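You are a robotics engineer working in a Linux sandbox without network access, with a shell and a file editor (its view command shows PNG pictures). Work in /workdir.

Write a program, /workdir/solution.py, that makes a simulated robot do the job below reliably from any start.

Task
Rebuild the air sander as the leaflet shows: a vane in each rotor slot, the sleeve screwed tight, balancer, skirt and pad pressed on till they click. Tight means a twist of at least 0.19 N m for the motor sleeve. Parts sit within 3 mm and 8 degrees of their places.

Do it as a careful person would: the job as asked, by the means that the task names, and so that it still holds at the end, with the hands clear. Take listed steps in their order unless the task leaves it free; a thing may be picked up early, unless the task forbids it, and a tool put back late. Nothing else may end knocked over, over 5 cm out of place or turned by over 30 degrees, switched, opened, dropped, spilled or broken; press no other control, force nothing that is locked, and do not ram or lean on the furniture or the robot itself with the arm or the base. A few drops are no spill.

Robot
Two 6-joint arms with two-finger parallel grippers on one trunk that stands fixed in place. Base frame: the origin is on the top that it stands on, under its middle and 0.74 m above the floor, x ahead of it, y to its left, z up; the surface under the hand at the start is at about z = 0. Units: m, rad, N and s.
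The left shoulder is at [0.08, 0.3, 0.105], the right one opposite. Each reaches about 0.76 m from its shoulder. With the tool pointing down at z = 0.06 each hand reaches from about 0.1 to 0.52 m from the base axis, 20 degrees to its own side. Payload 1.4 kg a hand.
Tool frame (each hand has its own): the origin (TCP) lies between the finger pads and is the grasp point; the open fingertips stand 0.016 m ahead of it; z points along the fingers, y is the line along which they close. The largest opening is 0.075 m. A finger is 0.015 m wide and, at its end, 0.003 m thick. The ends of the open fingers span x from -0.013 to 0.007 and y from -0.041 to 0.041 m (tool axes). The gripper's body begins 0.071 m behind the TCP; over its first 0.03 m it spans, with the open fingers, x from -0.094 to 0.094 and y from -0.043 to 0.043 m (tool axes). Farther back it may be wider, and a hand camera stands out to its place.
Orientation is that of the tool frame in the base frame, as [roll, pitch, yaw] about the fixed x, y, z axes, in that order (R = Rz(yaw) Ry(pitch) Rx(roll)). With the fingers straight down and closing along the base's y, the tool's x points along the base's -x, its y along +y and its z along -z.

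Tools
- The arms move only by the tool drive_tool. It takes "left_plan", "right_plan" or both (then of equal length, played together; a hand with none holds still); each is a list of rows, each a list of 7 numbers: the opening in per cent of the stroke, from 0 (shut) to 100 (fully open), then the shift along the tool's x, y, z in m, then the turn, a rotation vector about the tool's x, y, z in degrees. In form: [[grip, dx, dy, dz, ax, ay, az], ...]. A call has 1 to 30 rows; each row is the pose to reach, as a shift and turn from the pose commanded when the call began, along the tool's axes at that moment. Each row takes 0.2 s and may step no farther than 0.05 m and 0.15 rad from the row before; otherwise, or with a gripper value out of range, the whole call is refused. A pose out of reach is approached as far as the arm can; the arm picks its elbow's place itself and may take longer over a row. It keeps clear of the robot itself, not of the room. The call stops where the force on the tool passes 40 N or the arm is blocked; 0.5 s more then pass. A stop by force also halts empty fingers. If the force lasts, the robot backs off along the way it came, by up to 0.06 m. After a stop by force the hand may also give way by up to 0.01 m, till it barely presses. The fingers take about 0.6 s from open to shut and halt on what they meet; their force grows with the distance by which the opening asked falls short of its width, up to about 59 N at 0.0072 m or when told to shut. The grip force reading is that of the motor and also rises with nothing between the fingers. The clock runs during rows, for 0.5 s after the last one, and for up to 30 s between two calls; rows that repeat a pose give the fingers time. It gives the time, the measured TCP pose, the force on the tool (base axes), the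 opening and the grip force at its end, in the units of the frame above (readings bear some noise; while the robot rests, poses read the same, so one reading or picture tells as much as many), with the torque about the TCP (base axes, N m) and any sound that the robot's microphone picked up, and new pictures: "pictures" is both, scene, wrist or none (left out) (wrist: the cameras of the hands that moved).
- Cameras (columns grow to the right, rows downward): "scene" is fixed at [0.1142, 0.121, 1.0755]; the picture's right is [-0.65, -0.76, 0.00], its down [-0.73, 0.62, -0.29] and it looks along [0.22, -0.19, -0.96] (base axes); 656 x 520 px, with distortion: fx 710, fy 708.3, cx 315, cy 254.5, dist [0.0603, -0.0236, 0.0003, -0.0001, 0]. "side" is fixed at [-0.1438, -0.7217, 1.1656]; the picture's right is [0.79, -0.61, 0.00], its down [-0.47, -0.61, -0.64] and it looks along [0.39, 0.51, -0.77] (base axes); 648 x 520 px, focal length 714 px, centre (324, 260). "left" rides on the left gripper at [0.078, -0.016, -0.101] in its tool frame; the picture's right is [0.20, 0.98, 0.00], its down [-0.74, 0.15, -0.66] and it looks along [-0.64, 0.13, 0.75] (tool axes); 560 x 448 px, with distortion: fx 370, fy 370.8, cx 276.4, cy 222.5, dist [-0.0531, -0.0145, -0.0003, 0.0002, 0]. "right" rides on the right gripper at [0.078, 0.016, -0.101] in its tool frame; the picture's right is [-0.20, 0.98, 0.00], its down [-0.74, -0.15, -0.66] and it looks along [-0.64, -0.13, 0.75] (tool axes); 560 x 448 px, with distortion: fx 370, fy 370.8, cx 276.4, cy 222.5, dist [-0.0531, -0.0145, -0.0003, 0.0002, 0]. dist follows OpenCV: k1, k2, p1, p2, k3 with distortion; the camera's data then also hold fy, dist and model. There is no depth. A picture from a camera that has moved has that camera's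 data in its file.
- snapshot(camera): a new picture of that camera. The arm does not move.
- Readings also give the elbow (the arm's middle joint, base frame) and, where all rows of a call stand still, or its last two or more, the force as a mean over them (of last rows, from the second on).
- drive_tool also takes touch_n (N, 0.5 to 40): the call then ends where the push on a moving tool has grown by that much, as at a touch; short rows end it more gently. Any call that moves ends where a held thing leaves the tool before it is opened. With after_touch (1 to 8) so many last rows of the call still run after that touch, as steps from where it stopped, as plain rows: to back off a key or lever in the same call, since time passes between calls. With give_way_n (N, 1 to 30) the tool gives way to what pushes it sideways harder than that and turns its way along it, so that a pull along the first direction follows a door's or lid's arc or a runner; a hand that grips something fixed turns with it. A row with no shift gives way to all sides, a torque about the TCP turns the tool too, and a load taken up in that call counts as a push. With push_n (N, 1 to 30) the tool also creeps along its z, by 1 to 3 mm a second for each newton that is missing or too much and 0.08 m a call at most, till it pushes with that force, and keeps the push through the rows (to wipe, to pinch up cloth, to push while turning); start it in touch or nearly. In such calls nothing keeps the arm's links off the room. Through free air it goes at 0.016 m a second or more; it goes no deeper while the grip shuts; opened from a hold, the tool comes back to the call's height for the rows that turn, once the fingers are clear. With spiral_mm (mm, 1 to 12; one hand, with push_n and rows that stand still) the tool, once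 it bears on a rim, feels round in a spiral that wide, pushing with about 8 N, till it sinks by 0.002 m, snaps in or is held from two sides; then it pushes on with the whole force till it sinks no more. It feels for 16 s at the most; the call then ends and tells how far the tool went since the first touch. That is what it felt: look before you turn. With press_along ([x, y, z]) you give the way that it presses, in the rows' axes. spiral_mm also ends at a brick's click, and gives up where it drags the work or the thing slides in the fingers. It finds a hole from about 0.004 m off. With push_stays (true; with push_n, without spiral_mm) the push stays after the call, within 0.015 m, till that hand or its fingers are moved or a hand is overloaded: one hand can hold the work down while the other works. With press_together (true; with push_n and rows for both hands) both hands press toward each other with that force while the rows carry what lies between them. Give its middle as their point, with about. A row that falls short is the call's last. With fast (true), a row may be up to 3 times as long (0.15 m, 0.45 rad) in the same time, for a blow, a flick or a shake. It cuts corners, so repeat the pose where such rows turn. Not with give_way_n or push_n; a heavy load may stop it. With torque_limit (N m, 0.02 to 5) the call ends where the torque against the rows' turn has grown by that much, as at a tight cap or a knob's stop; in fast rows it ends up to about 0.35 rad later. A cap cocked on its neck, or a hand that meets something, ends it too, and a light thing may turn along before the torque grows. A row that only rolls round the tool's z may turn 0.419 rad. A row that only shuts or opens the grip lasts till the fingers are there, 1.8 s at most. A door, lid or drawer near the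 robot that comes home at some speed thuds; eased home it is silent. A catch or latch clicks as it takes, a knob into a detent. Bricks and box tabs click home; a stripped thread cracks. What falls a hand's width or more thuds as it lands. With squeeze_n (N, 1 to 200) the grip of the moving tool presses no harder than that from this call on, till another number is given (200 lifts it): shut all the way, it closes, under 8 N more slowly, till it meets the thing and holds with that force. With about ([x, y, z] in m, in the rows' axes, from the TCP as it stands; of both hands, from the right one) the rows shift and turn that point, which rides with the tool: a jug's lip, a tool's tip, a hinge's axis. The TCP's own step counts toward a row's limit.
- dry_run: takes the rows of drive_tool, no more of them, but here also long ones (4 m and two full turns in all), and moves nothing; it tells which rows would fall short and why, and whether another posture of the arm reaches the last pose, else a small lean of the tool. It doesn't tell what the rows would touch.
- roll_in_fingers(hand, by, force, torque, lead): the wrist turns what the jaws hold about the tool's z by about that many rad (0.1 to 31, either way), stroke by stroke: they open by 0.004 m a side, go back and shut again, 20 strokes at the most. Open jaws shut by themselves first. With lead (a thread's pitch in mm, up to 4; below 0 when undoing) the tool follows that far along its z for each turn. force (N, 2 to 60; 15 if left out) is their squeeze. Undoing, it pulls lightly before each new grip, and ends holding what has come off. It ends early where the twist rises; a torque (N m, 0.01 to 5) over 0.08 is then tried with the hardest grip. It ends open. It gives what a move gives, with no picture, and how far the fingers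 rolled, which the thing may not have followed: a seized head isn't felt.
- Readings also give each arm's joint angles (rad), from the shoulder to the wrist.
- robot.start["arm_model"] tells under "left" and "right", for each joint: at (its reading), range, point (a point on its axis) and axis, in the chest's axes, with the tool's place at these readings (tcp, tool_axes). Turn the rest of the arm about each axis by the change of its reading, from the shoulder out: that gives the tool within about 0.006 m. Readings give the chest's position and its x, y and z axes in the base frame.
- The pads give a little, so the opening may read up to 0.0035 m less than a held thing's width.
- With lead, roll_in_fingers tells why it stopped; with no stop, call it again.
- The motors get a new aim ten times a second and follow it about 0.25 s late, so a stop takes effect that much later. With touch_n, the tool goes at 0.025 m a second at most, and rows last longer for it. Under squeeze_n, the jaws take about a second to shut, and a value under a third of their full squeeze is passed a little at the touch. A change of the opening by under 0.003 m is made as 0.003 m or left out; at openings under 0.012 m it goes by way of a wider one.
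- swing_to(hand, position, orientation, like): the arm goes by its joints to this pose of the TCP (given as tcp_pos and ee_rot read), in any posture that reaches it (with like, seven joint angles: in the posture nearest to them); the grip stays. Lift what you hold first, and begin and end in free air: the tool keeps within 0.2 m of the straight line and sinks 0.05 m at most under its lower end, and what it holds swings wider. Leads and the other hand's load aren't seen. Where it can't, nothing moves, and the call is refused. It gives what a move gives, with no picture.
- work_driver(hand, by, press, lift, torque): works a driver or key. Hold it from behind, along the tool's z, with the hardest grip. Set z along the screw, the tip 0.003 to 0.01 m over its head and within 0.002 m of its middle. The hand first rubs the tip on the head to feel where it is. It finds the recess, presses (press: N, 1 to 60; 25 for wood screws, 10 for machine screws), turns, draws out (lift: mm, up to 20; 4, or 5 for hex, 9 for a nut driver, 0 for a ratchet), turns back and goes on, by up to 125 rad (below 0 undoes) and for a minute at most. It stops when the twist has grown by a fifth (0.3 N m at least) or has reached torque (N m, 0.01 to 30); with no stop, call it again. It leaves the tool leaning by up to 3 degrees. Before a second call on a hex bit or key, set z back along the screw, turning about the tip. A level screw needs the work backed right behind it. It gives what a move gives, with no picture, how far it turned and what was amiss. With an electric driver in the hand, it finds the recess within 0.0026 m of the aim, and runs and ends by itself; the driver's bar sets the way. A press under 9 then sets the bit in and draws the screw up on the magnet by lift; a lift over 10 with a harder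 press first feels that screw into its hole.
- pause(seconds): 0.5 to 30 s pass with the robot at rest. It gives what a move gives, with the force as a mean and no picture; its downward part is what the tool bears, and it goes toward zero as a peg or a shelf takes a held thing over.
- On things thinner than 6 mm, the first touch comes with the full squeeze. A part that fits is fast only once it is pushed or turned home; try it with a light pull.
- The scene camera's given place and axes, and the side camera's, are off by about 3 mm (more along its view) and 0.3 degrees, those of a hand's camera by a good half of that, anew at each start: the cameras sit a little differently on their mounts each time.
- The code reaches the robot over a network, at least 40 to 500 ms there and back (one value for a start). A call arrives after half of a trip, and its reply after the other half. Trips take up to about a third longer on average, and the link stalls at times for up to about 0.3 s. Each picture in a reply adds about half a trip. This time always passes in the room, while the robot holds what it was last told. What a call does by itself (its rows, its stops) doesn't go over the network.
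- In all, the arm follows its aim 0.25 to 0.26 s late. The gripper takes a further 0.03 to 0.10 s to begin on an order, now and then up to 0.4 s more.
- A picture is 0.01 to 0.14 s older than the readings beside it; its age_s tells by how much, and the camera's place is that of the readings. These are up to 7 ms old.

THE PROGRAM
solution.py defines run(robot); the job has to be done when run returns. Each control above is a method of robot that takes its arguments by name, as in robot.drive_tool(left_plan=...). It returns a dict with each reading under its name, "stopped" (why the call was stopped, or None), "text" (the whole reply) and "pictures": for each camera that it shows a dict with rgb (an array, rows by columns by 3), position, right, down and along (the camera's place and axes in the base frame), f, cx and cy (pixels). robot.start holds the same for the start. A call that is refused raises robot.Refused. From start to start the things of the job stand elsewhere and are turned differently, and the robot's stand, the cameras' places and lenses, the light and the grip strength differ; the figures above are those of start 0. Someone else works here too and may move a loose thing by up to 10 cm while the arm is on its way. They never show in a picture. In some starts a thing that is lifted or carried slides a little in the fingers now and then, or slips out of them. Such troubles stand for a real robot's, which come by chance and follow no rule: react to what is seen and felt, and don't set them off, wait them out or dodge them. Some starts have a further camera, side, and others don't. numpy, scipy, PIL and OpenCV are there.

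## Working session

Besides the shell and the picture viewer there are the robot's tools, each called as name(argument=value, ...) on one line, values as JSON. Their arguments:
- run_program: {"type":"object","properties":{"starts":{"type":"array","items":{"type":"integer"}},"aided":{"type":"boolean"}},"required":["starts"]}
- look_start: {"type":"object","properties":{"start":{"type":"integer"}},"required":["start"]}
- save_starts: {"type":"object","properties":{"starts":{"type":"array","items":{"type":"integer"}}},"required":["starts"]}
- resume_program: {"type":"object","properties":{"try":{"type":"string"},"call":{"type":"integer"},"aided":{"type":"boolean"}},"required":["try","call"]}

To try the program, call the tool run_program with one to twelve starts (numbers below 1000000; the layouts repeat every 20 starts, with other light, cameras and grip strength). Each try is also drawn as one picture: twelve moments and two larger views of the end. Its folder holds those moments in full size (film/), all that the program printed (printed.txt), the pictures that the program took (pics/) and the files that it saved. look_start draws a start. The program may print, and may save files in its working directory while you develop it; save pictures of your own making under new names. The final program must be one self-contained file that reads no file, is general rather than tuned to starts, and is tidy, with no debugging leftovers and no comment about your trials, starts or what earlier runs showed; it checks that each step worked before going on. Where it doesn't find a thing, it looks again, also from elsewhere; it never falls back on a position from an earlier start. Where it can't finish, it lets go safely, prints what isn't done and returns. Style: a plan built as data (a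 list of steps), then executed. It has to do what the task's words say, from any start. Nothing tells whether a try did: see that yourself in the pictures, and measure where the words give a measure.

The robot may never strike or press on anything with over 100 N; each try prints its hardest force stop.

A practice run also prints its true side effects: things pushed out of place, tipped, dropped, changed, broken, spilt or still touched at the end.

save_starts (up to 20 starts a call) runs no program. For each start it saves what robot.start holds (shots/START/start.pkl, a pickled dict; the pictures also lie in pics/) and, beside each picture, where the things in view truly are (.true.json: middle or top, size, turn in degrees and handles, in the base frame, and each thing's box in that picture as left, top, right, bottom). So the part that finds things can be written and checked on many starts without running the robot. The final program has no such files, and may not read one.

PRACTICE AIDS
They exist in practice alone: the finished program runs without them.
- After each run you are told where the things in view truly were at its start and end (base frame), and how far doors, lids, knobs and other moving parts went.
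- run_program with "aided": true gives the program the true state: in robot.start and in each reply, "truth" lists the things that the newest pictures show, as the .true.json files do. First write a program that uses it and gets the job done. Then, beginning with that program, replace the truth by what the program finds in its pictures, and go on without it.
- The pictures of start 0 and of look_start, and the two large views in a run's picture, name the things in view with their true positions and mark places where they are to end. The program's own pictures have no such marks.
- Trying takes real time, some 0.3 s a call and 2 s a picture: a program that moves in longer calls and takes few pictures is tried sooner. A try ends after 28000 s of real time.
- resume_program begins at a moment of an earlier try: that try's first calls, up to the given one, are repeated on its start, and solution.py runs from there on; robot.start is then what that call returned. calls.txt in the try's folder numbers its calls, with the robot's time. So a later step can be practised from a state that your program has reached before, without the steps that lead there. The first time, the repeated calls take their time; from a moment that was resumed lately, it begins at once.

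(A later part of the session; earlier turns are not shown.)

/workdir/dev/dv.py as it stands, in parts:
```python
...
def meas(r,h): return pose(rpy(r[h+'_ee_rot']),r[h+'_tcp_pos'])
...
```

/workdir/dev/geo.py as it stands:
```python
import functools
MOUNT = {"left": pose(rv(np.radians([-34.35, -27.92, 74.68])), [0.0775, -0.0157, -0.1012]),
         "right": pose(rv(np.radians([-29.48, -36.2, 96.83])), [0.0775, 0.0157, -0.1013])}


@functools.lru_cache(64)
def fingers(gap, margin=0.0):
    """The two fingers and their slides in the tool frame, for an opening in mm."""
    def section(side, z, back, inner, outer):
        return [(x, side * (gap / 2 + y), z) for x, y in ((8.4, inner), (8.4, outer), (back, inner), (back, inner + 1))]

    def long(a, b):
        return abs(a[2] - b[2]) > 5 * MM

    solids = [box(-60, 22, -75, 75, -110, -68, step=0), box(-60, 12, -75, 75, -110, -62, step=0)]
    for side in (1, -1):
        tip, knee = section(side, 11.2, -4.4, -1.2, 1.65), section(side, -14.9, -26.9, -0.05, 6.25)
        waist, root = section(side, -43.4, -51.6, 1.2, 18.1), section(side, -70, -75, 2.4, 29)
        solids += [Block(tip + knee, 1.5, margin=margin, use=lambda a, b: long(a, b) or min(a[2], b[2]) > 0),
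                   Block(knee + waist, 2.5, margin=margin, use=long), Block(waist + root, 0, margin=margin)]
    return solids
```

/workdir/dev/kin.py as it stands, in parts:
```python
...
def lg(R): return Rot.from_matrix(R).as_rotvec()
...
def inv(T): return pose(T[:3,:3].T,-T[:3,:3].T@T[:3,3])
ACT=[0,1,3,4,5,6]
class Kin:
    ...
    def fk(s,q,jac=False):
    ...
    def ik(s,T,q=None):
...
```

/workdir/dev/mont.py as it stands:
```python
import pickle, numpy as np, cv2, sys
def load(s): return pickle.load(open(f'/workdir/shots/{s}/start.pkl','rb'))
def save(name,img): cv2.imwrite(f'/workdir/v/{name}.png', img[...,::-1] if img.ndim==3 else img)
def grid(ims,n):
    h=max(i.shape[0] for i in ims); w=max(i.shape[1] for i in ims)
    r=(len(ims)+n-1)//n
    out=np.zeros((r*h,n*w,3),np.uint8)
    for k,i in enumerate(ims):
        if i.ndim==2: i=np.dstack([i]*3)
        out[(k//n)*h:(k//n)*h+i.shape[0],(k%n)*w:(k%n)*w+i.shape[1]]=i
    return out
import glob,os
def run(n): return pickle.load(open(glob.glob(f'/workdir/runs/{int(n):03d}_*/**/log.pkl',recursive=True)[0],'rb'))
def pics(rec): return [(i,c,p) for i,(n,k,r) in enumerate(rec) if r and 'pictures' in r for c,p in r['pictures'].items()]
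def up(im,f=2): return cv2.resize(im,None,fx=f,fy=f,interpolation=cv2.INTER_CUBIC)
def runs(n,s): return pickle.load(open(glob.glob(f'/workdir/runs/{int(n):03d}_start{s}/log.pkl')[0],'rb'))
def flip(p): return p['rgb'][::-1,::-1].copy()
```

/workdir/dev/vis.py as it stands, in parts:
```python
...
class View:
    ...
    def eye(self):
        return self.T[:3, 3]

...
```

```bash
cd /workdir/dev; cat > a9.py <<'E'
from dv import *
np.set_printoptions(precision=1,suppress=True,linewidth=220)
G,out=pickle.load(open('cal.pkl','rb'))
def skew(v): return np.cross(np.eye(3),v)
def feats(K,q,e,use):
    T,J=K.fk(q,True); R=T[:3,:3]; F=[];S=[]
    if 'off' in use: F.append(J); S+=[.03]*6
    if 'tool' in use: F.append(np.block([[R,np.zeros((3,3))],[np.zeros((3,3)),R]])); S+=[.01]*3+[.08]*3
    if 'base' in use: F.append(np.block([[np.eye(3),-skew(T[:3,3]-K.pt[0]).T*-1],[np.zeros((3,3)),np.eye(3)]])); S+=[.005]*3+[.01]*3
    if 'lash' in use: F.append(J*np.clip(e/np.array([.003,.01,.01,.01,.01,.01]),-1,1)); S+=[.004]*6
    if 'gain' in use: F.append(J*(q-[.7,.3,1.4,1.2,1.57,0])); S+=[.01]*6
    if 'sag' in use: F.append(J[:,1:4]*(J[2,1:4]-J[2,3])); S+=[.05]*3
    return T,np.hstack(F),np.array(S)
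for src in ('cam','tcp','joint'):
  for use in (['off'],['tool'],['off','tool'],['off','tool','lash'],['off','tool','lash','gain'],['off','tool','lash','base'],['off','tool','lash','sag'],['off','tool','lash','gain','base','sag']):
    res=[]; X=[]
    for s in (0,3,9,12):
      d=load(s)
      for h in ('left','right'):
        K=Kin(d,h); A=[];b=[]
        for o in out:
            if o['s']==s and o['h']==h and o['q']>.55:
                q=np.array(o['reply'][h+'_joint angles'])[ACT]
                if src=='cam': q=K.ik(o['read']@inv(MOUNT[h]),q)
                if src=='tcp': q=K.ik(meas(o['reply'],h),q)
                Tt=o['T']@inv(o['mount']); qc=K.ik(o['tag'][1],q)
                T,F,S=feats(K,q,qc-q,use); A.append(F); b.append(np.r_[Tt[:3,3]-T[:3,3],lg(Tt[:3,:3]@T[:3,:3].T)])
        A=np.array(A);b=np.array(b); W=1/np.array([.0007]*3+[.003]*3)
        def sol(A,b):
            a=(A*W[:,None]).reshape(-1,A.shape[2]); return np.linalg.solve(a.T@a+np.diag(S**-2.),a.T@(b*W).ravel())
        for i in range(len(A)): res.append(b[i]-A[i]@sol(np.delete(A,i,0),np.delete(b,i,0)))
        X.append(sol(A,b))
    print(src,use,1000*np.array(res).std(0))
    if src=='tcp' and use==['off','tool','lash']: print(1000*np.array(X))
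E
python3 a9.py
```

```text
cam ['off'] [1.3 1.6 1.6 3.5 4.8 3.5]
cam ['tool'] [ 3.7  2.9  1.6 22.5 19.5  7.1]
cam ['off', 'tool'] [1.3 1.3 1.4 3.2 4.1 3.3]
cam ['off', 'tool', 'lash'] [1.1 1.2 1.3 3.7 3.8 2.9]
cam ['off', 'tool', 'lash', 'gain'] [1.  1.1 1.1 3.5 3.7 3.1]
cam ['off', 'tool', 'lash', 'base'] [0.5 0.7 0.6 2.1 2.5 1.9]
cam ['off', 'tool', 'lash', 'sag'] [1.1 1.2 1.2 3.7 3.8 2.9]
cam ['off', 'tool', 'lash', 'gain', 'base', 'sag'] [0.5 0.7 0.6 1.8 2.3 1.9]
tcp ['off'] [1.3 1.6 1.6 3.5 4.7 3.5]
tcp ['tool'] [ 3.8  2.8  1.6 22.3 19.5  7.1]
tcp ['off', 'tool'] [1.3 1.3 1.4 3.1 4.1 3.3]
tcp ['off', 'tool', 'lash'] [1.1 1.3 1.3 3.6 3.8 2.9]
[[-34.2  12.1   4.4  57.5 -23.7   4.8  -0.9  -1.1  -0.5   6.2  -3.6 -31.3  -3.6  -0.5   0.6  -0.4  -3.   -1. ]
 [-11.6  28.6  -3.3  33.7  -6.5  -3.8  -1.4  -2.2  -2.3   3.5  -2.5 -20.6  -3.3  -2.2   0.1  -0.9  -1.6  -1.5]
 [-19.5   4.8   8.7   9.  -39.1  -5.9  -0.1   0.8  -1.4   0.6  -3.4  39.7  -3.2  -2.4  -1.1  -2.4  -2.1  -0.4]
 [  9.7  -7.8  13.8  -8.3  26.1   5.8   0.    2.1  -1.9   2.   -3.5  35.4  -2.3  -0.1  -0.5  -0.9  -2.   -0.9]
 [-12.7   7.4   3.5  12.1 -19.   -4.9  -1.2   0.7  -0.1  -0.6  -2.3  32.8  -2.3  -1.6   0.5  -0.1  -2.   -0.8]
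 [  8.1 -39.8  36.  -63.  -36.1  14.1   4.3   8.2   2.9  15.8  -3.3  77.2   0.2   1.6  -1.3  -1.5  -4.4   0.7]
 [ 18.9 -16.2  29.6 -35.7  30.6   6.9   0.8  -2.9  -2.4  -7.2  -0.3 -41.2  -2.6  -0.9  -2.1  -1.7  -2.6  -2.2]
 [ -5.9  31.8 -28.8  48.6  22.5  -3.6  -0.7  -0.3   0.5  -3.   -1.7 -25.   -1.9  -1.    2.5   1.3  -1.   -0.5]]
tcp ['off', 'tool', 'lash', 'gain'] [1.  1.1 1.1 3.3 3.8 3.2]
tcp ['off', 'tool', 'lash', 'base'] [0.5 0.7 0.6 2.1 2.5 1.8]
tcp ['off', 'tool', 'lash', 'sag'] [1.1 1.2 1.1 3.6 3.9 2.9]
tcp ['off', 'tool', 'lash', 'gain', 'base', 'sag'] [0.5 0.7 0.6 1.8 2.4 1.9]
joint ['off'] [1.3 1.6 1.6 3.7 4.8 3.7]
joint ['tool'] [ 3.8  2.7  1.6 22.3 19.5  7.1]
joint ['off', 'tool'] [1.3 1.3 1.4 3.3 4.2 3.5]
joint ['off', 'tool', 'lash'] [1.2 1.3 1.3 3.7 4.  3. ]
joint ['off', 'tool', 'lash', 'gain'] [1.1 1.1 1.1 3.7 4.  3.2]
joint ['off', 'tool', 'lash', 'base'] [0.7 0.7 0.6 2.3 2.6 2. ]
joint ['off', 'tool', 'lash', 'sag'] [1.2 1.3 1.2 3.8 4.  3. ]
joint ['off', 'tool', 'lash', 'gain', 'base', 'sag'] [0.6 0.7 0.7 2.1 2.6 2.1]
```

```bash
cd /workdir; ls; ls dev runs v; cat dev/kin.py; cat dev/xlib.py; cat dev/geo.py
```

```text
dev
pics
runs
shots
solution.py
start0
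v
dev:
a1.py
a2.py
a3.py
a4.py
a5.py
a6.py
a7.py
a8.py
a9.py
cal.pkl
dv.py
geo.py
kin.py
mont.py
vis.py
x1.py
x2.py
x3.py
xlib.py

runs:
002_start9
003_start0
004_start0
005_start0
005_start12
005_start3
005_start9

v:
a.png
b.png
m0.png
m1.png
m2.png
z0.png
import numpy as np
from scipy.spatial.transform import Rotation as Rot

def rv(v): return Rot.from_rotvec(np.asarray(v,float)).as_matrix()
def lg(R): return Rot.from_matrix(R).as_rotvec()
def rpy(a): return Rot.from_euler('xyz',a).as_matrix()
def torpy(R): return Rot.from_matrix(R).as_euler('xyz')
def unit(v):
    v=np.asarray(v,float); return v/np.linalg.norm(v)
def pose(R,p):
    T=np.eye(4); T[:3,:3]=R; T[:3,3]=p; return T
def inv(T): return pose(T[:3,:3].T,-T[:3,:3].T@T[:3,3])
ACT=[0,1,3,4,5,6]
class Kin:
    def __init__(s,start,hand):
        m=start['arm_model'][hand]; c=np.array(start['chest position']); A=np.array(start['chest axes']).T
        s.at=np.array(m['at'])[ACT]; s.rng=np.array(m['range'])[ACT]
        s.pt=np.array(m['point'])[ACT]@A.T+c
        s.ax=np.array([unit(a) for a in np.array(m['axis'])[ACT]@A.T])
        U,_,V=np.linalg.svd(A@np.array(m['tool_axes']).T)
        s.T0=pose(U@V,A@np.array(m['tcp'])+c)
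    def fk(s,q,jac=False):
        T=np.eye(4); P=[];W=[]
        for i in range(6):
            P.append(T[:3,:3]@s.pt[i]+T[:3,3]); W.append(T[:3,:3]@s.ax[i])
            R=rv(s.ax[i]*(q[i]-s.at[i])); T=T@pose(R,s.pt[i]-R@s.pt[i])
        T=T@s.T0
        if not jac: return T
        W=np.array(W);P=np.array(P)
        return T,np.vstack([np.cross(W,T[:3,3]-P).T,W.T])
    def ik(s,T,q=None):
        q=np.array(s.at if q is None else q,float)
        for _ in range(40):
            F,J=s.fk(q,True)
            e=np.r_[T[:3,3]-F[:3,3],lg(T[:3,:3]@F[:3,:3].T)]
            if np.abs(e).max()<1e-5: return q
            d=np.linalg.solve(J.T@J+1e-5*np.eye(6),J.T@e)
            q=q+d*min(1,0.4/np.abs(d).max())
        return None
    def margin(s,q):
        return -9 if q is None else min((q-s.rng[:,0]).min(),(s.rng[:,1]-q).min())
DOWN=np.diag([-1.,1,-1])
def tool(yaw,lean=0,roll=0):
    "fingers leaning outward by lean toward heading yaw, then rolled (deg)"
    return rv([0,0,np.radians(yaw)])@rv([0,-np.radians(lean),0])@DOWN@rv([0,0,np.radians(roll)])
import pickle, time
class Log:
    def __init__(s,robot):
        s.r=robot; s.n=0; s.start=robot.start; s.Refused=robot.Refused; s.rec=[('start',{},robot.start)]; s.tag=''
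    def __getattr__(s,name):
        f=getattr(s.r,name)
        def g(*a,**k):
            r=f(*a,**k); s.rec.append((name,dict(k,_a=a,_tag=s.tag),r)); return r
        return g
    def dump(s): pickle.dump(s.rec,open('log.pkl','wb'))
def meas(r,h): return pose(rpy(r[h+'_ee_rot']),r[h+'_tcp_pos'])
BASE={'left':np.array([.06,.3]),'right':np.array([.06,-.3])}
def head(h,p): d=np.array(p[:2])-BASE[h]; return np.degrees(np.arctan2(d[1],d[0]))
import functools
MOUNT = {"left": pose(rv(np.radians([-34.35, -27.92, 74.68])), [0.0775, -0.0157, -0.1012]),
         "right": pose(rv(np.radians([-29.48, -36.2, 96.83])), [0.0775, 0.0157, -0.1013])}


@functools.lru_cache(64)
def fingers(gap, margin=0.0):
    """The two fingers and their slides in the tool frame, for an opening in mm."""
    def section(side, z, back, inner, outer):
        return [(x, side * (gap / 2 + y), z) for x, y in ((8.4, inner), (8.4, outer), (back, inner), (back, inner + 1))]

    def long(a, b):
        return abs(a[2] - b[2]) > 5 * MM

    solids = [box(-60, 22, -75, 75, -110, -68, step=0), box(-60, 12, -75, 75, -110, -62, step=0)]
    for side in (1, -1):
        tip, knee = section(side, 11.2, -4.4, -1.2, 1.65), section(side, -14.9, -26.9, -0.05, 6.25)
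        waist, root = section(side, -43.4, -51.6, 1.2, 18.1), section(side, -70, -75, 2.4, 29)
        solids += [Block(tip + knee, 1.5, margin=margin, use=lambda a, b: long(a, b) or min(a[2], b[2]) > 0),
                   Block(knee + waist, 2.5, margin=margin, use=long), Block(waist + root, 0, margin=margin)]
    return solids
```

```bash
cd /workdir; cat dev/vis.py; cat dev/dv.py; cat dev/mont.py
```

```text
import cv2
from scipy.spatial import ConvexHull
MM = 0.001


def apply(T, points):
    return np.asarray(points) @ T[:3, :3].T + T[:3, 3]


def shift(x=0.0, y=0.0, z=0.0):
    return pose(np.eye(3), [x, y, z])


class Lathe:
    """A turned solid. The profile runs anticlockwise through (radius, height, mark) in mm."""

    def __init__(self, profile, place=np.eye(4), step=2.5, walls=True):
        self.place = place
        self.rz = np.array([p[:2] for p in profile], float) * MM
        self.marks = [p[2] if len(p) > 2 else "o" for p in profile]
        self.run = np.roll(self.rz, -1, 0) - self.rz
        self.length = np.linalg.norm(self.run, axis=1)
        self.normal = np.c_[self.run[:, 1], -self.run[:, 0]] / self.length[:, None]
        self.real = self.rz[:, 0] + np.roll(self.rz[:, 0], -1) > 0
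        self.middle = apply(place, [0, 0, (self.rz[:, 1].max() + self.rz[:, 1].min()) / 2])
        self.reach = np.hypot(self.rz[:, 0].max(), np.ptp(self.rz[:, 1]) / 2)
        ring, angle, wall, share = [], [], [], []
        for i, mark in enumerate(self.marks):
            if mark != "-" and self.rz[i, 0] > 0:
                n = int(np.clip(round(6.28 * self.rz[i, 0] / MM / step / 8), 3, 9)) * 8
                ring += [i] * n
                angle += list(np.arange(n) * 2 * np.pi / n)
            if walls and self.real[i] and self.normal[i, 0] > 0.2 and self.length[i] > 1.9 * MM and mark != "-":
                n = max(1, round(self.length[i] / MM / step * 1.5))
                wall += [i] * n
                share += list((np.arange(n) + 0.5) / n)
        self.ring, self.angle = np.array(ring, int), np.array(angle)
        self.wall, self.share = np.array(wall * 2, int), np.array(share * 2)
        self.side = np.repeat([1.0, -1.0], len(wall))
        self.crease = np.array([self.marks[i] == "c" for i in ring], bool)

    def edges(self, eye):
        """Edge points as seen from the eye: place, tangent, outward normal (0 on a crease), whether they show."""
        e = apply(inv(self.place), eye)
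        c, s = np.cos(self.angle), np.sin(self.angle)
        r, z = self.rz[self.ring].T
        p = np.c_[r * c, r * s, z]
        faces = [np.c_[n[:, 0] * c, n[:, 0] * s, n[:, 1]] for n in (self.normal[self.ring - 1], self.normal[self.ring])]
        a, b = [((e - p) * f).sum(1) > 0 for f in faces]
        shows = (a != b) | (a & b & self.crease)
        t, out = np.c_[-s, c, 0 * c], (faces[0] + faces[1]) * (a != b)[:, None]
        r, z = (self.rz[self.wall] + self.run[self.wall] * self.share[:, None]).T
        nr, nz = self.normal[self.wall].T
        cosine = (r - nz * (e[2] - z) / nr) / max(np.hypot(e[0], e[1]), 1e-6)
        angle = np.arctan2(e[1], e[0]) + self.side * np.arccos(np.clip(cosine, -1, 1))
        c, s = np.cos(angle), np.sin(angle)
        R = self.place[:3, :3]
        return (apply(self.place, np.r_[p, np.c_[r * c, r * s, z]]), np.r_[t, np.c_[-nz * c, -nz * s, nr]] @ R.T,
                np.r_[out, np.c_[nr * c, nr * s, nz]] @ R.T, np.r_[shows, np.abs(cosine) < 1])

    def hides(self, points, eye):
        back = inv(self.place)
        p, e = apply(back, points), apply(back, eye)
        d = e - p
        d /= np.linalg.norm(d, axis=1)[:, None]
        (nr, nz), start, run = self.normal[self.real].T, self.rz[self.real], self.run[self.real]
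        h = nr * start[:, 0] + nz * start[:, 1] - nz * p[:, 2:]
        g = -nz * d[:, 2:]
        a = nr ** 2 * (d[:, :2] ** 2).sum(1)[:, None] - g * g
        b = nr ** 2 * (d[:, :2] * p[:, :2]).sum(1)[:, None] - g * h
        disc = b * b - a * (nr ** 2 * (p[:, :2] ** 2).sum(1)[:, None] - h * h)
        hit = np.zeros(len(p), bool)
        for sign in (1, -1):
            s = (-b + sign * np.sqrt(np.maximum(disc, 0))) / np.where(np.abs(a) < 1e-12, 1e-12, a)
            r = np.hypot(p[:, :1] + s * d[:, :1], p[:, 1:2] + s * d[:, 1:2]) - start[:, 0]
            z = p[:, 2:] + s * d[:, 2:] - start[:, 1]
            along = (r * run[:, 0] + z * run[:, 1]) / (run ** 2).sum(1)
            hit |= ((disc > -1e-14) & (s > 0.8 * MM) & (along >= 0) & (along <= 1) & (np.abs(r * nr + z * nz) < 1e-5)).any(1)
        return hit


class Block:
    """A convex solid with the given corners (mm). Edges are sampled every step mm; none where step is 0."""

    def __init__(self, corners, step=4.0, creases=False, margin=0.0, use=None):
        v = np.array(corners, float) * MM
        hull = ConvexHull(v)
        self.planes, self.margin, self.creases = hull.equations, margin * MM, creases
        self.middle = (v.max(0) + v.min(0)) / 2
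        self.reach = np.linalg.norm(v - self.middle, axis=1).max() + self.margin
        rows = []
        for i, (face, others) in enumerate(zip(hull.simplices, hull.neighbors)):
            for k, j in enumerate(others):
                a, b = v[np.sort(np.delete(face, k))]
                if step and i < j and self.planes[i, :3] @ self.planes[j, :3] < 0.99 and (use is None or use(a, b)):
                    n = max(1, int(np.linalg.norm(b - a) / MM / step))
                    rows += [np.r_[a + (b - a) * (m + 1) / (n + 1), unit(b - a), self.planes[i, :3], self.planes[j, :3]] for m in range(n)]
        self.rows = np.array(rows).reshape(-1, 4, 3)

    def edges(self, eye):
        p, t, f, g = self.rows.transpose(1, 0, 2)
        a, b = ((eye - p) * f).sum(1) > 0, ((eye - p) * g).sum(1) > 0
        return p, t, (f + g) * (a != b)[:, None], (a != b) | (a & b & self.creases)

    def hides(self, points, eye):
        d = eye - points
        far = np.linalg.norm(d, axis=1)
        rate = d / far[:, None] @ self.planes[:, :3].T
        s = -(points @ self.planes[:, :3].T + self.planes[:, 3] - self.margin) / np.where(np.abs(rate) < 1e-9, 1e-9, rate)
        enter = np.maximum(np.where(rate < 0, s, -9).max(1), 0)
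        return np.minimum(np.where(rate >= 0, s, 9).min(1), far) - enter > 0.3 * MM


def box(x0, x1, y0, y1, z0, z1, **options):
    return Block([(x, y, z) for x in (x0, x1) for y in (y0, y1) for z in (z0, z1)], **options)


def hidden(points, eye, things):
    """Which points the things, a list of (solids, pose), hide from the eye."""
    out = np.zeros(len(points), bool)
    for solids, T in things:
        back = inv(T)
        p, e = apply(back, points), apply(back, eye)
        d = (p - e) / np.linalg.norm(p - e, axis=1)[:, None]
        for solid in solids:
            to = solid.middle - e
            near = ~out & (to @ to - (d @ to) ** 2 < solid.reach ** 2)
            if near.any():
                out[near] = solid.hides(p[near], e)
    return out


class View:
    """A picture with its camera's lens and pose."""

    def __init__(self, picture):
        self.rgb = picture["rgb"]
        self.smooth = cv2.GaussianBlur(self.rgb.astype(np.float32), (0, 0), 0.7)
        u, _, v = np.linalg.svd(np.c_[picture["right"], picture["down"], picture["along"]])
        self.read = pose(u @ v, picture["position"])
        self.T = self.read.copy()
        self.f = np.array([picture["f"], picture.get("fy", picture["f"])])
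        self.c = np.array([picture["cx"], picture["cy"]])
        self.dist = np.array(picture.get("dist", np.zeros(5)), float)
        self.own = []

    @property
    def eye(self):
        return self.T[:3, 3]

    def project(self, points):
        X = (np.asarray(points) - self.eye) @ self.T[:3, :3]
        xy = X[..., :2] / np.maximum(X[..., 2:], 1e-3)
        x, y = xy[..., 0], xy[..., 1]
        k1, k2, p1, p2, k3 = self.dist
        r2 = np.minimum(x * x + y * y, 1.5)
        bend = np.stack([2 * p1 * x * y + p2 * (r2 + 2 * x * x), p1 * (r2 + 2 * y * y) + 2 * p2 * x * y], -1)
        return (xy * (1 + r2 * (k1 + r2 * (k2 + r2 * k3)))[..., None] + bend) * self.f + self.c

    def inside(self, uv, border=3):
        h, w = self.rgb.shape[:2]
        return (uv[..., 0] > border) & (uv[..., 0] < w - 1 - border) & (uv[..., 1] > border) & (uv[..., 1] < h - 1 - border)

    def rays(self, uv):
        K = np.array([[self.f[0], 0, self.c[0]], [0, self.f[1], self.c[1]], [0, 0, 1]])
        xy = cv2.undistortPoints(np.array(uv, float).reshape(-1, 1, 2), K, self.dist)[:, 0]
        return np.c_[xy, np.ones(len(xy))] @ self.T[:3, :3].T

    def on_level(self, uv, z):
        d = self.rays(uv)
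        return self.eye + d * ((z - self.eye[2]) / np.minimum(d[:, 2], -1e-6))[:, None]

    def sample(self, uv, image=None):
        uv = np.asarray(uv, np.float32)
        return cv2.remap(self.smooth if image is None else image, uv[..., 0], uv[..., 1], cv2.INTER_LINEAR, borderMode=cv2.BORDER_REPLICATE)

    def outline(self, solids, T, others=()):
        """The edge points of a thing that show: place, pixel, normal in the picture, whether on its outline, index."""
        eye = apply(inv(T), self.eye)
        p, t, out, shows = [np.concatenate(a) for a in zip(*[s.edges(eye) for s in solids])]
        p, t, out = apply(T, p), t @ T[:3, :3].T, out @ T[:3, :3].T
        uv = self.project(p)
        index = np.flatnonzero(shows & self.inside(uv) & ((p - self.eye) @ self.T[:3, 2] > 0.03))
        things = [(solids, T)] + list(others) + [(s, self.T @ P) for s, P in self.own]
        index = index[~hidden(p[index], self.eye, things)]
        p, uv = p[index], uv[index]
        along = self.project(p + t[index] * 1e-4) - uv
        normal = np.c_[along[:, 1], -along[:, 0]] / np.maximum(np.linalg.norm(along, axis=1), 1e-9)[:, None]
        outward = ((self.project(p + out[index] * 1e-4) - uv) * normal).sum(1)
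        return p, uv, normal * np.where(outward < 0, -1, 1)[:, None], out[index].any(1), index

    def contrast(self, uv, normal, reach):
        """Colour steps across the edges, every half pixel within reach."""
        offsets = np.arange(-reach - 1, reach + 1.1, 0.5)
        line = uv[:, None] + normal[:, None] * offsets[None, :, None]
        along = np.c_[-normal[:, 1], normal[:, 0]][:, None] * 1.3
        colour = (self.sample(line - along) + self.sample(line) + self.sample(line + along)) / 3
        return offsets[1:-1], np.linalg.norm(colour[:, 2:] - colour[:, :-2], axis=2), colour[:, 1:-1]

    def match(self, uv, normal, spread):
        """For each edge point, the offset to the likeliest edge in the picture and a weight for it."""
        offsets, g, _ = self.contrast(uv, normal, int(2.5 * spread + 1.5))
        left, mid, right = g[:, :-2], g[:, 1:-1], g[:, 2:]
        strength = mid ** 2 / (mid ** 2 + 12.0 ** 2) * (mid + 10) ** 0.25 / 2.7
        score = strength * ((mid >= left) & (mid > right)) * np.exp(-0.5 * (offsets[1:-1] / (1.3 * spread)) ** 2)
        i, k = np.arange(len(uv)), score.argmax(1)
        a, b, c = left[i, k], mid[i, k], right[i, k]
        offset = offsets[1:-1][k] + 0.25 * (a - c) / np.minimum(a - 2 * b + c, -1e-6)
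        return np.where(score[i, k] > 0, offset, 0), np.minimum(strength[i, k], 1) * (score[i, k] > 0)

    def slopes(self, p, uv, normal, about):
        """How far each edge point moves across its edge for a shift and for a turn about a point."""
        grad = np.stack([((self.project(p + d) - uv) * normal).sum(1) for d in np.eye(3) * 1e-5], 1) * 1e5
        return np.c_[grad, np.cross(p - about, grad)]


def moved(T, twist, about):
    R = rv(twist[3:])
    return pose(R, about + twist[:3] - R @ about) @ T


def fit(views, solids, T, others=(), prior=None, about=None, spreads=(4, 3, 2, 1.4, 1, 0.7, 0.7), start=None):
    """Lays a thing's edges on those in the pictures. prior is the covariance of T (shift, turn about a point)."""
    about = T[:3, 3].copy() if about is None else about
    info = np.linalg.inv(np.diag([0.02] * 3 + [0.3] * 3) ** 2 if prior is None else prior)
    origin, T = T, (T if start is None else start)
    support, count, H = 0.0, 0, info
    for spread in spreads:
        D = T @ inv(origin)
        H, b = info.copy(), -info @ np.r_[apply(D, about) - about, lg(D[:3, :3])]
        support, count = 0.0, 0
        for view in views:
            p, uv, normal, _, _ = view.outline(solids, T, others)
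            if len(p):
                offset, weight = view.match(uv, normal, spread)
                J = view.slopes(p, uv, normal, about)
                w = weight / (1 + (offset / spread) ** 2) / (1.0 + 0.25 * spread ** 2)
                H, b = H + J.T * w @ J, b + J.T @ (w * offset)
                support += (weight * np.exp(-0.5 * (offset / 0.8) ** 2)).sum()
                count += len(p)
        T = moved(T, np.linalg.solve(H, b), about)
    return T, support / max(count, 1), count, np.linalg.inv(H)


def slide(view, solids, T, reach, others=()):
    """The shift in the picture (pixels) that lays most of a thing's edges on edges of the picture."""
    _, uv, normal, _, _ = view.outline(solids, T, others)
    keep = np.linspace(0, len(uv) - 1, min(len(uv), 250)).astype(int)
    uv, normal = uv[keep], normal[keep]
    offsets, g, _ = view.contrast(uv, normal, int(reach * 1.42) + 1)
    g = cv2.GaussianBlur(g ** 2 / (g ** 2 + 20.0 ** 2), (0, 0), 3, sigmaY=0.01)
    steps = np.arange(-reach, reach + 0.1, 1.5)
    grid = np.stack(np.meshgrid(steps, steps), -1).reshape(-1, 2)
    k = np.rint((grid @ normal.T - offsets[0]) * 2).astype(int)
    return grid[g[np.arange(len(uv)), k].sum(1).argmax()]
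exec(open('/workdir/dev/kin.py').read()); exec(open('/workdir/dev/vis.py').read())
from mont import *
np.set_printoptions(precision=3,suppress=True,linewidth=170)
def draw(view,things,f=2,crop=None,col=None,flipit=True):
    x0,y0,x1,y1=crop if crop is not None else (0,0,view.rgb.shape[1],view.rgb.shape[0])
    im=cv2.resize(view.rgb[y0:y1,x0:x1],None,fx=f,fy=f,interpolation=cv2.INTER_CUBIC)
    for i,(s,T) in enumerate(things):
        p,uv,n,o,_=view.outline(s,T,[t for j,t in enumerate(things) if j!=i])
        for u,oo in zip(uv,o):
            c=((u-[x0,y0]+.5)*f-.5)*16
            cv2.circle(im,(int(c[0]),int(c[1])),int(16*min(1.6,.6*f)),(0,255,0) if oo else (255,0,255),-1,cv2.LINE_AA,4)
    return im[::-1,::-1].copy() if flipit else im
def around(view,P,half):
    u=view.project(np.array(P)); h,w=view.rgb.shape[:2]
    x=int(np.clip(u[0]-half,0,w-2*half)); y=int(np.clip(u[1]-half,0,h-2*half)); return (x,y,x+2*half,y+2*half)
from scipy.spatial import cKDTree
def meas(r,h): return pose(rpy(r[h+'_ee_rot']),r[h+'_tcp_pos'])
def bundle(G,free,groups,build,spreads,gsig=3.0,verbose=True,bias=False):
    """groups: list of dict(T,prior,about,shots=[(view,key,others)]); build(G,key)->solids. Moves T and G."""
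    G0=dict(G); n=len(free)
    for g in groups: g.setdefault('T0',g['T'].copy())
    for sp in spreads:
        cache={}
        def mk(key):
            if key not in cache: cache[key]=[build(G,key)]+[build(dict(G,**{k:G[k]+.01}),key) for k in free]
            return cache[key]
        m=n+1
        A=np.eye(m)/gsig**2; b=np.array([(G0[k]-G[k]) for k in free]+[0])/gsig**2; keep=[]; sup=0;cnt=0
        if not bias: A[n,n]=1e9
        for g in groups:
            info=np.linalg.inv(g['prior']); D=g['T']@inv(g['T0']); ab=g['about']
            H=info.copy(); c=-info@np.r_[apply(D,ab)-ab,lg(D[:3,:3])]; B=np.zeros((6,m)); gs=0;gc=0
            for view,key,others in g['shots']:
                S=mk(key); p,uv,nm,o,idx=view.outline(S[0],g['T'],others)
                if len(p)<5: continue
                off,w=view.match(uv,nm,sp); J=view.slopes(p,uv,nm,ab)
                gs+=(w*np.exp(-.5*(off/.8)**2)).sum(); gc+=len(p)
                w=w/(1+(off/sp)**2)/(1+.25*sp**2)
                eye=apply(inv(g['T']),view.eye); loc=apply(inv(g['T']),p); Jg=np.zeros((len(p),m))
                for j in range(n):
                    q=np.concatenate([s.edges(eye)[0] for s in S[j+1]]); d,k=cKDTree(q).query(loc)
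                    Jg[:,j]=np.where(d<1e-4,((view.project(apply(g['T'],q[k]))-uv)*nm).sum(1)/.01,0)
                la=view.sample((uv+nm*(off[:,None]+1.5))[None])[0].mean(1); lb=view.sample((uv+nm*(off[:,None]-1.5))[None])[0].mean(1)
                Jg[:,n]=(la-lb)/(la+lb+1)
                H+=J.T*w@J; c+=J.T@(w*off); B+=J.T*w@Jg; A+=Jg.T*w@Jg; b+=Jg.T@(w*off)
            Hi=np.linalg.inv(H); A-=B.T@Hi@B; b-=B.T@Hi@c; keep.append((Hi,c,B)); g['q']=gs/max(gc,1); g['n']=gc; g['C']=Hi; sup+=gs;cnt+=gc
        x=np.linalg.solve(A,b)
        for k,d in zip(free,x): G[k]+=d
        for g,(Hi,c,B) in zip(groups,keep): g['T']=moved(g['T'],Hi@(c-B@x),g['about'])
        if verbose: print(sp,round(sup/cnt,3),'bias %.2f'%x[n])
    sd=np.sqrt(np.diag(np.linalg.inv(A)))
    print(', '.join(f'{k}={G[k]:.2f}(±{s:.2f})' for k,s in zip(free,sd)))
    return G
exec(open('/workdir/dev/geo.py').read())
def fitmount(d,h):
    v=View(d['pictures'][h]); v.T=MOUNT[h].copy()
    T,q,n,C=fit([v],fingers(round(d[h+'_finger_gap']*1000,1)),np.eye(4),prior=np.diag([.0017]*3+[.003]*3)**2,about=v.eye.copy(),spreads=(8,6,4,3,2,1.4,1,.7))
    return inv(T)@MOUNT[h]
def views(rec):
    Mo={h:fitmount(rec[0][2],h) for h in MOUNT}; out=[]; last=None
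    for i,(n,k,r) in enumerate(rec):
        if r and 'time' in r: last=r
        for h,p in (r or {}).get('pictures',{}).items():
            if h in Mo:
                v=View(p); v.own=[(fingers(round(last[h+'_finger_gap']*1000,1),.7),inv(Mo[h]))]; v.hand=h; v.reply=last; v.mount=Mo[h]; v.call=i; v.tag=k.get('_tag'); out.append(v)
    return out
def origin(rec):
    for n,k,r in rec:
        for t in (r or {}).get('truth',[]):
            if t['name']=='sander work board': return shift(t['centre'][0]-.005,t['centre'][1]+.005,0)
import pickle, numpy as np, cv2, sys
def load(s): return pickle.load(open(f'/workdir/shots/{s}/start.pkl','rb'))
def save(name,img): cv2.imwrite(f'/workdir/v/{name}.png', img[...,::-1] if img.ndim==3 else img)
def grid(ims,n):
    h=max(i.shape[0] for i in ims); w=max(i.shape[1] for i in ims)
    r=(len(ims)+n-1)//n
    out=np.zeros((r*h,n*w,3),np.uint8)
    for k,i in enumerate(ims):
        if i.ndim==2: i=np.dstack([i]*3)
        out[(k//n)*h:(k//n)*h+i.shape[0],(k%n)*w:(k%n)*w+i.shape[1]]=i
    return out
import glob,os
def run(n): return pickle.load(open(glob.glob(f'/workdir/runs/{int(n):03d}_*/**/log.pkl',recursive=True)[0],'rb'))
def pics(rec): return [(i,c,p) for i,(n,k,r) in enumerate(rec) if r and 'pictures' in r for c,p in r['pictures'].items()]
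def up(im,f=2): return cv2.resize(im,None,fx=f,fy=f,interpolation=cv2.INTER_CUBIC)
def runs(n,s): return pickle.load(open(glob.glob(f'/workdir/runs/{int(n):03d}_start{s}/log.pkl')[0],'rb'))
def flip(p): return p['rgb'][::-1,::-1].copy()
```

```bash
cd /workdir; cat dev/a7.py; cat dev/a9.py; cat dev/x1.py; cat dev/x3.py; ls runs/003_start0 runs/003_start0/pics
```

```text
from dv import *
def station(g,key=None):
    ALONG=pose(rv([np.pi/2,0,0]),[0,0,g['hz']*MM])
    return [box(-g['px'],g['px2'],-g['py0'],g['py1'],g['pz0'],g['pz'],step=4),
      Lathe([(0,g['cz0'],'-'),(g['cr'],g['cz0'],'o'),(g['cr'],g['cz1']-.7),(g['cr']-.7,g['cz1']),(21.5,g['cz1'],'-'),(20.5,79,'-'),(20.5,74,'-'),(0,74,'-')]),
      Lathe([(0,30,'-'),(g['d0'],45,'-'),(g['d1'],52),(g['d2'],57),(g['d3'],62),(g['d4'],65.5,'-'),(22,66,'-'),(0,66,'-')]),
      Lathe([(33,g['wz0'],'-'),(38,g['wz0'],'-'),(38,g['wz1'],'-'),(33,g['wz1'],'-')]),
      Lathe([(0,20,'-'),(g['hr'],20,'-'),(g['hr'],40),(g['hr'],g['hl']),(0,g['hl'],'-')],ALONG),
      Lathe([(0,g['hl'],'-'),(g['ir'],g['hl']),(g['ir'],g['il']),(0,g['il'],'-')],ALONG),
      box(-g['bx0'],g['bx1'],-g['by0'],g['by1'],0,g['bz'],step=12,use=lambda a,b:a[2]>0 and b[2]>0),
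      Lathe([(g['kr'],14,'-'),(9,14,'-'),(9,g['kz'],'-'),(g['kr'],g['kz'],'c')],shift(g['kx']*MM,g['ky']*MM)),
      box(g['kx']-g['kw'],g['kx']+g['kw'],g['ky']-g['kw'],g['ky']+g['kw'],12,g['kz']-.1,creases=True),
      box(g['rx0'],g['rx1'],g['ry0'],g['ry1'],12,g['rz'],creases=True,step=6),
      ]
G=dict(px=65,px2=65,py0=90,py1=70,pz=24,pz0=12,cz0=68,cz1=80,cr=23.8,hz=51,hr=12,hl=66,ir=6,il=94,bx0=155,bx1=165,by0=365,by1=355,bz=12,kx=35,ky=155,kw=25,kz=23,kr=4.5,rx0=93,rx1=117,ry0=121,ry1=317,rz=18,d0=31,d1=31.5,d2=30.5,d3=28,d4=25,wz0=36,wz1=48)
if __name__=='__main__':
    groups=[]; st=station(G)
    for s in (0,3,9,12):
        rec=runs(5,s); S=origin(rec)
        for v in views(rec)[2:]:
            v.start=s; v.S=S
            d=slide(v,st,S,45); v.T=v.T@pose(rv([d[1]/v.f[0],-d[0]/v.f[0],0]),[0,0,0])
            groups.append(dict(T=S.copy(),prior=np.diag([.015]*3+[.06]*3)**2,about=v.eye.copy(),shots=[(v,None,[])]))
    bundle(G,[],groups,station,[10,10,8,8,6,6,4,3,2],verbose=False)
    free=[k for k in G if k not in('bx0','bx1','by0','by1','bz','wz0','wz1')]
    allg=groups; groups=[g for g in groups if g['q']>.4]
    G=bundle(G,free,groups,station,[2,2,1.5,1,1,1,.7,.7,.7],bias=True)
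    bundle(G,[],allg,station,[3,2,1.4,1,.7],verbose=False)
    print(np.round([g['q'] for g in allg],2))
    out=[]
    for g in allg:
        v=g['shots'][0][0]; v.T=v.S@inv(g['T'])@v.T
        out.append(dict(s=v.start,h=v.hand,T=v.T,read=v.read,mount=v.mount,reply=v.reply,q=g['q'],C=g['C'],n=g['n'],tag=v.tag))
    pickle.dump((G,out),open('cal.pkl','wb'))
    vs=[allg[i]['shots'][0][0] for i in (32,34,50,2)]
    save('a',grid([draw(v,[(station(G),v.S)],4,around(v,v.S[:3,3]+[0,-.01,.05],100)) for v in vs],2))
from dv import *
np.set_printoptions(precision=1,suppress=True,linewidth=220)
G,out=pickle.load(open('cal.pkl','rb'))
def skew(v): return np.cross(np.eye(3),v)
def feats(K,q,e,use):
    T,J=K.fk(q,True); R=T[:3,:3]; F=[];S=[]
    if 'off' in use: F.append(J); S+=[.03]*6
    if 'tool' in use: F.append(np.block([[R,np.zeros((3,3))],[np.zeros((3,3)),R]])); S+=[.01]*3+[.08]*3
    if 'base' in use: F.append(np.block([[np.eye(3),-skew(T[:3,3]-K.pt[0]).T*-1],[np.zeros((3,3)),np.eye(3)]])); S+=[.005]*3+[.01]*3
    if 'lash' in use: F.append(J*np.clip(e/np.array([.003,.01,.01,.01,.01,.01]),-1,1)); S+=[.004]*6
    if 'gain' in use: F.append(J*(q-[.7,.3,1.4,1.2,1.57,0])); S+=[.01]*6
    if 'sag' in use: F.append(J[:,1:4]*(J[2,1:4]-J[2,3])); S+=[.05]*3
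    return T,np.hstack(F),np.array(S)
for src in ('cam','tcp','joint'):
  for use in (['off'],['tool'],['off','tool'],['off','tool','lash'],['off','tool','lash','gain'],['off','tool','lash','base'],['off','tool','lash','sag'],['off','tool','lash','gain','base','sag']):
    res=[]; X=[]
    for s in (0,3,9,12):
      d=load(s)
      for h in ('left','right'):
        K=Kin(d,h); A=[];b=[]
        for o in out:
            if o['s']==s and o['h']==h and o['q']>.55:
                q=np.array(o['reply'][h+'_joint angles'])[ACT]
                if src=='cam': q=K.ik(o['read']@inv(MOUNT[h]),q)
                if src=='tcp': q=K.ik(meas(o['reply'],h),q)
                Tt=o['T']@inv(o['mount']); qc=K.ik(o['tag'][1],q)
                T,F,S=feats(K,q,qc-q,use); A.append(F); b.append(np.r_[Tt[:3,3]-T[:3,3],lg(Tt[:3,:3]@T[:3,:3].T)])
        A=np.array(A);b=np.array(b); W=1/np.array([.0007]*3+[.003]*3)
        def sol(A,b):
            a=(A*W[:,None]).reshape(-1,A.shape[2]); return np.linalg.solve(a.T@a+np.diag(S**-2.),a.T@(b*W).ravel())
        for i in range(len(A)): res.append(b[i]-A[i]@sol(np.delete(A,i,0),np.delete(b,i,0)))
        X.append(sol(A,b))
    print(src,use,1000*np.array(res).std(0))
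    if src=='tcp' and use==['off','tool','lash']: print(1000*np.array(X))
def run(robot):
    R=Log(robot)
    try: go(R)
    finally: R.dump()
def go(R):
    def sw(h,p,lean,roll=0,yaw=None,pic=True):
        M=tool(head(h,p) if yaw is None else yaw,lean,roll)
        try: r=R.swing_to(hand=h,position=list(map(float,p)),orientation=torpy(M).tolist())
        except R.Refused as e:
            print('refused',p,e); return
        print(h,p,lean,roll,'->',np.round((meas(r,h)[:3,3]-p)*1000,1),np.round(np.degrees(lg(meas(r,h)[:3,:3]@M.T)),1),r['time'],r['stopped'],r[h+'_ft_force'])
        if pic: r=R.snapshot(camera=h)
        return r
    r=sw('left',[.45,.2,.25],45); print(r['text']); print(r.keys())
    for p,l in [([.54,.14,.2],45),([.54,.05,.2],45),([.50,.14,.13],35),([.50,.06,.14],35)]:
        sw('left',p,l,0,-10)
    sw('left',[.3,.3,.2],20)
    sw('right',[.45,-.2,.25],45)
    for p,l in [([.54,-.14,.2],45),([.54,-.05,.2],45),([.50,-.14,.14],35),([.50,-.04,.14],35)]:
        sw('right',p,l,0,10)
    sw('right',[.35,-.04,.16],20)
    sw('right',[.35,-.04,.11],10)
    sw('right',[.256,-.159,.07],0)
    sw('right',[.235,-.007,.07],0)
    sw('right',[.368,-.244,.07],0)
    sw('right',[.376,-.388,.08],0)
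    sw('right',[.484,-.369,.08],10)
    sw('right',[.48,-.097,.11],20)
    sw('right',[.47,.0,.11],25)
    sw('right',[.3,-.3,.2],20)
    sw('left',[.331,.326,.07],0)
    sw('left',[.465,.24,.07],10)
    sw('left',[.36,.13,.07],10)
    sw('left',[.35,.0,.11],10)
    R.snapshot(camera='scene')
def run(robot):
    R=Log(robot)
    try: go(R)
    finally: R.dump()
def go(R):
    K={h:Kin(R.start,h) for h in ('left','right')}
    tr={t['name']:t for t in R.start['truth']}
    c=np.array(tr['clamped sander body']['centre'])+[0,.01,0]
    rng=np.random.default_rng(int(abs(tr['rotor']['yaw'])))
    t0=time.time()
    def sw(h,T,pic=True):
        try: r=R.swing_to(hand=h,position=T[:3,3].tolist(),orientation=torpy(T[:3,:3]).tolist())
        except R.Refused as e: print('refused',e); return
        if pic:
            R.pause(seconds=.5); R.snapshot(camera=h)
    for h,sg in (('left',1),('right',-1)):
        sw(h,pose(tool(sg*40,25),[.25,sg*.46,.2]),False)
    for h,sg in (('left',1),('right',-1)):
        n=0
        while n<16:
            z=rng.uniform(.12,.2); lean=rng.uniform(0,30); az=rng.uniform(-90,90)*(n%2)+rng.uniform(-15,15)
            y=head(h,c)+az
            Rm=tool(y,lean)@rv(np.radians([rng.uniform(-15,15),0,0]))
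            back=rng.uniform(0,.12)
            p=np.array([c[0]-back*np.cos(np.radians(y)),c[1]-back*np.sin(np.radians(y)),z])+np.r_[rng.uniform(-.02,.02,2),0]
            T=pose(Rm,p)
            if K[h].margin(K[h].ik(T))<.06: continue
            R.tag=('cal',T); sw(h,T); n+=1
        R.tag=''
        sw(h,pose(tool(sg*40,25),[.25,sg*.46,.2]),False)
    R.snapshot(camera='scene')
    print('real',time.time()-t0)
runs/003_start0:
calls.txt
film
film.png
log.pkl
pics
printed.txt
solution.py

runs/003_start0/pics:
000_left.json
000_left.png
000_right.json
000_right.png
000_scene.json
000_scene.png
000_side.json
000_side.png
002_left.json
002_left.png
004_left.json
004_left.png
006_left.json
006_left.png
008_left.json
008_left.png
011_left.json
011_left.png
013_left.json
013_left.png
015_right.json
015_right.png
017_right.json
017_right.png
019_right.json
019_right.png
022_right.json
022_right.png
024_right.json
024_right.png
026_right.json
026_right.png
028_right.json
028_right.png
030_right.json
030_right.png
033_right.json
033_right.png
035_right.json
035_right.png
037_right.json
037_right.png
039_right.json
039_right.png
042_right.json
042_right.png
044_right.json
044_right.png
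046_right.json
046_right.png
048_left.json
048_left.png
050_left.json
050_left.png
053_left.json
053_left.png
055_left.json
055_left.png
056_scene.json
056_scene.png
```

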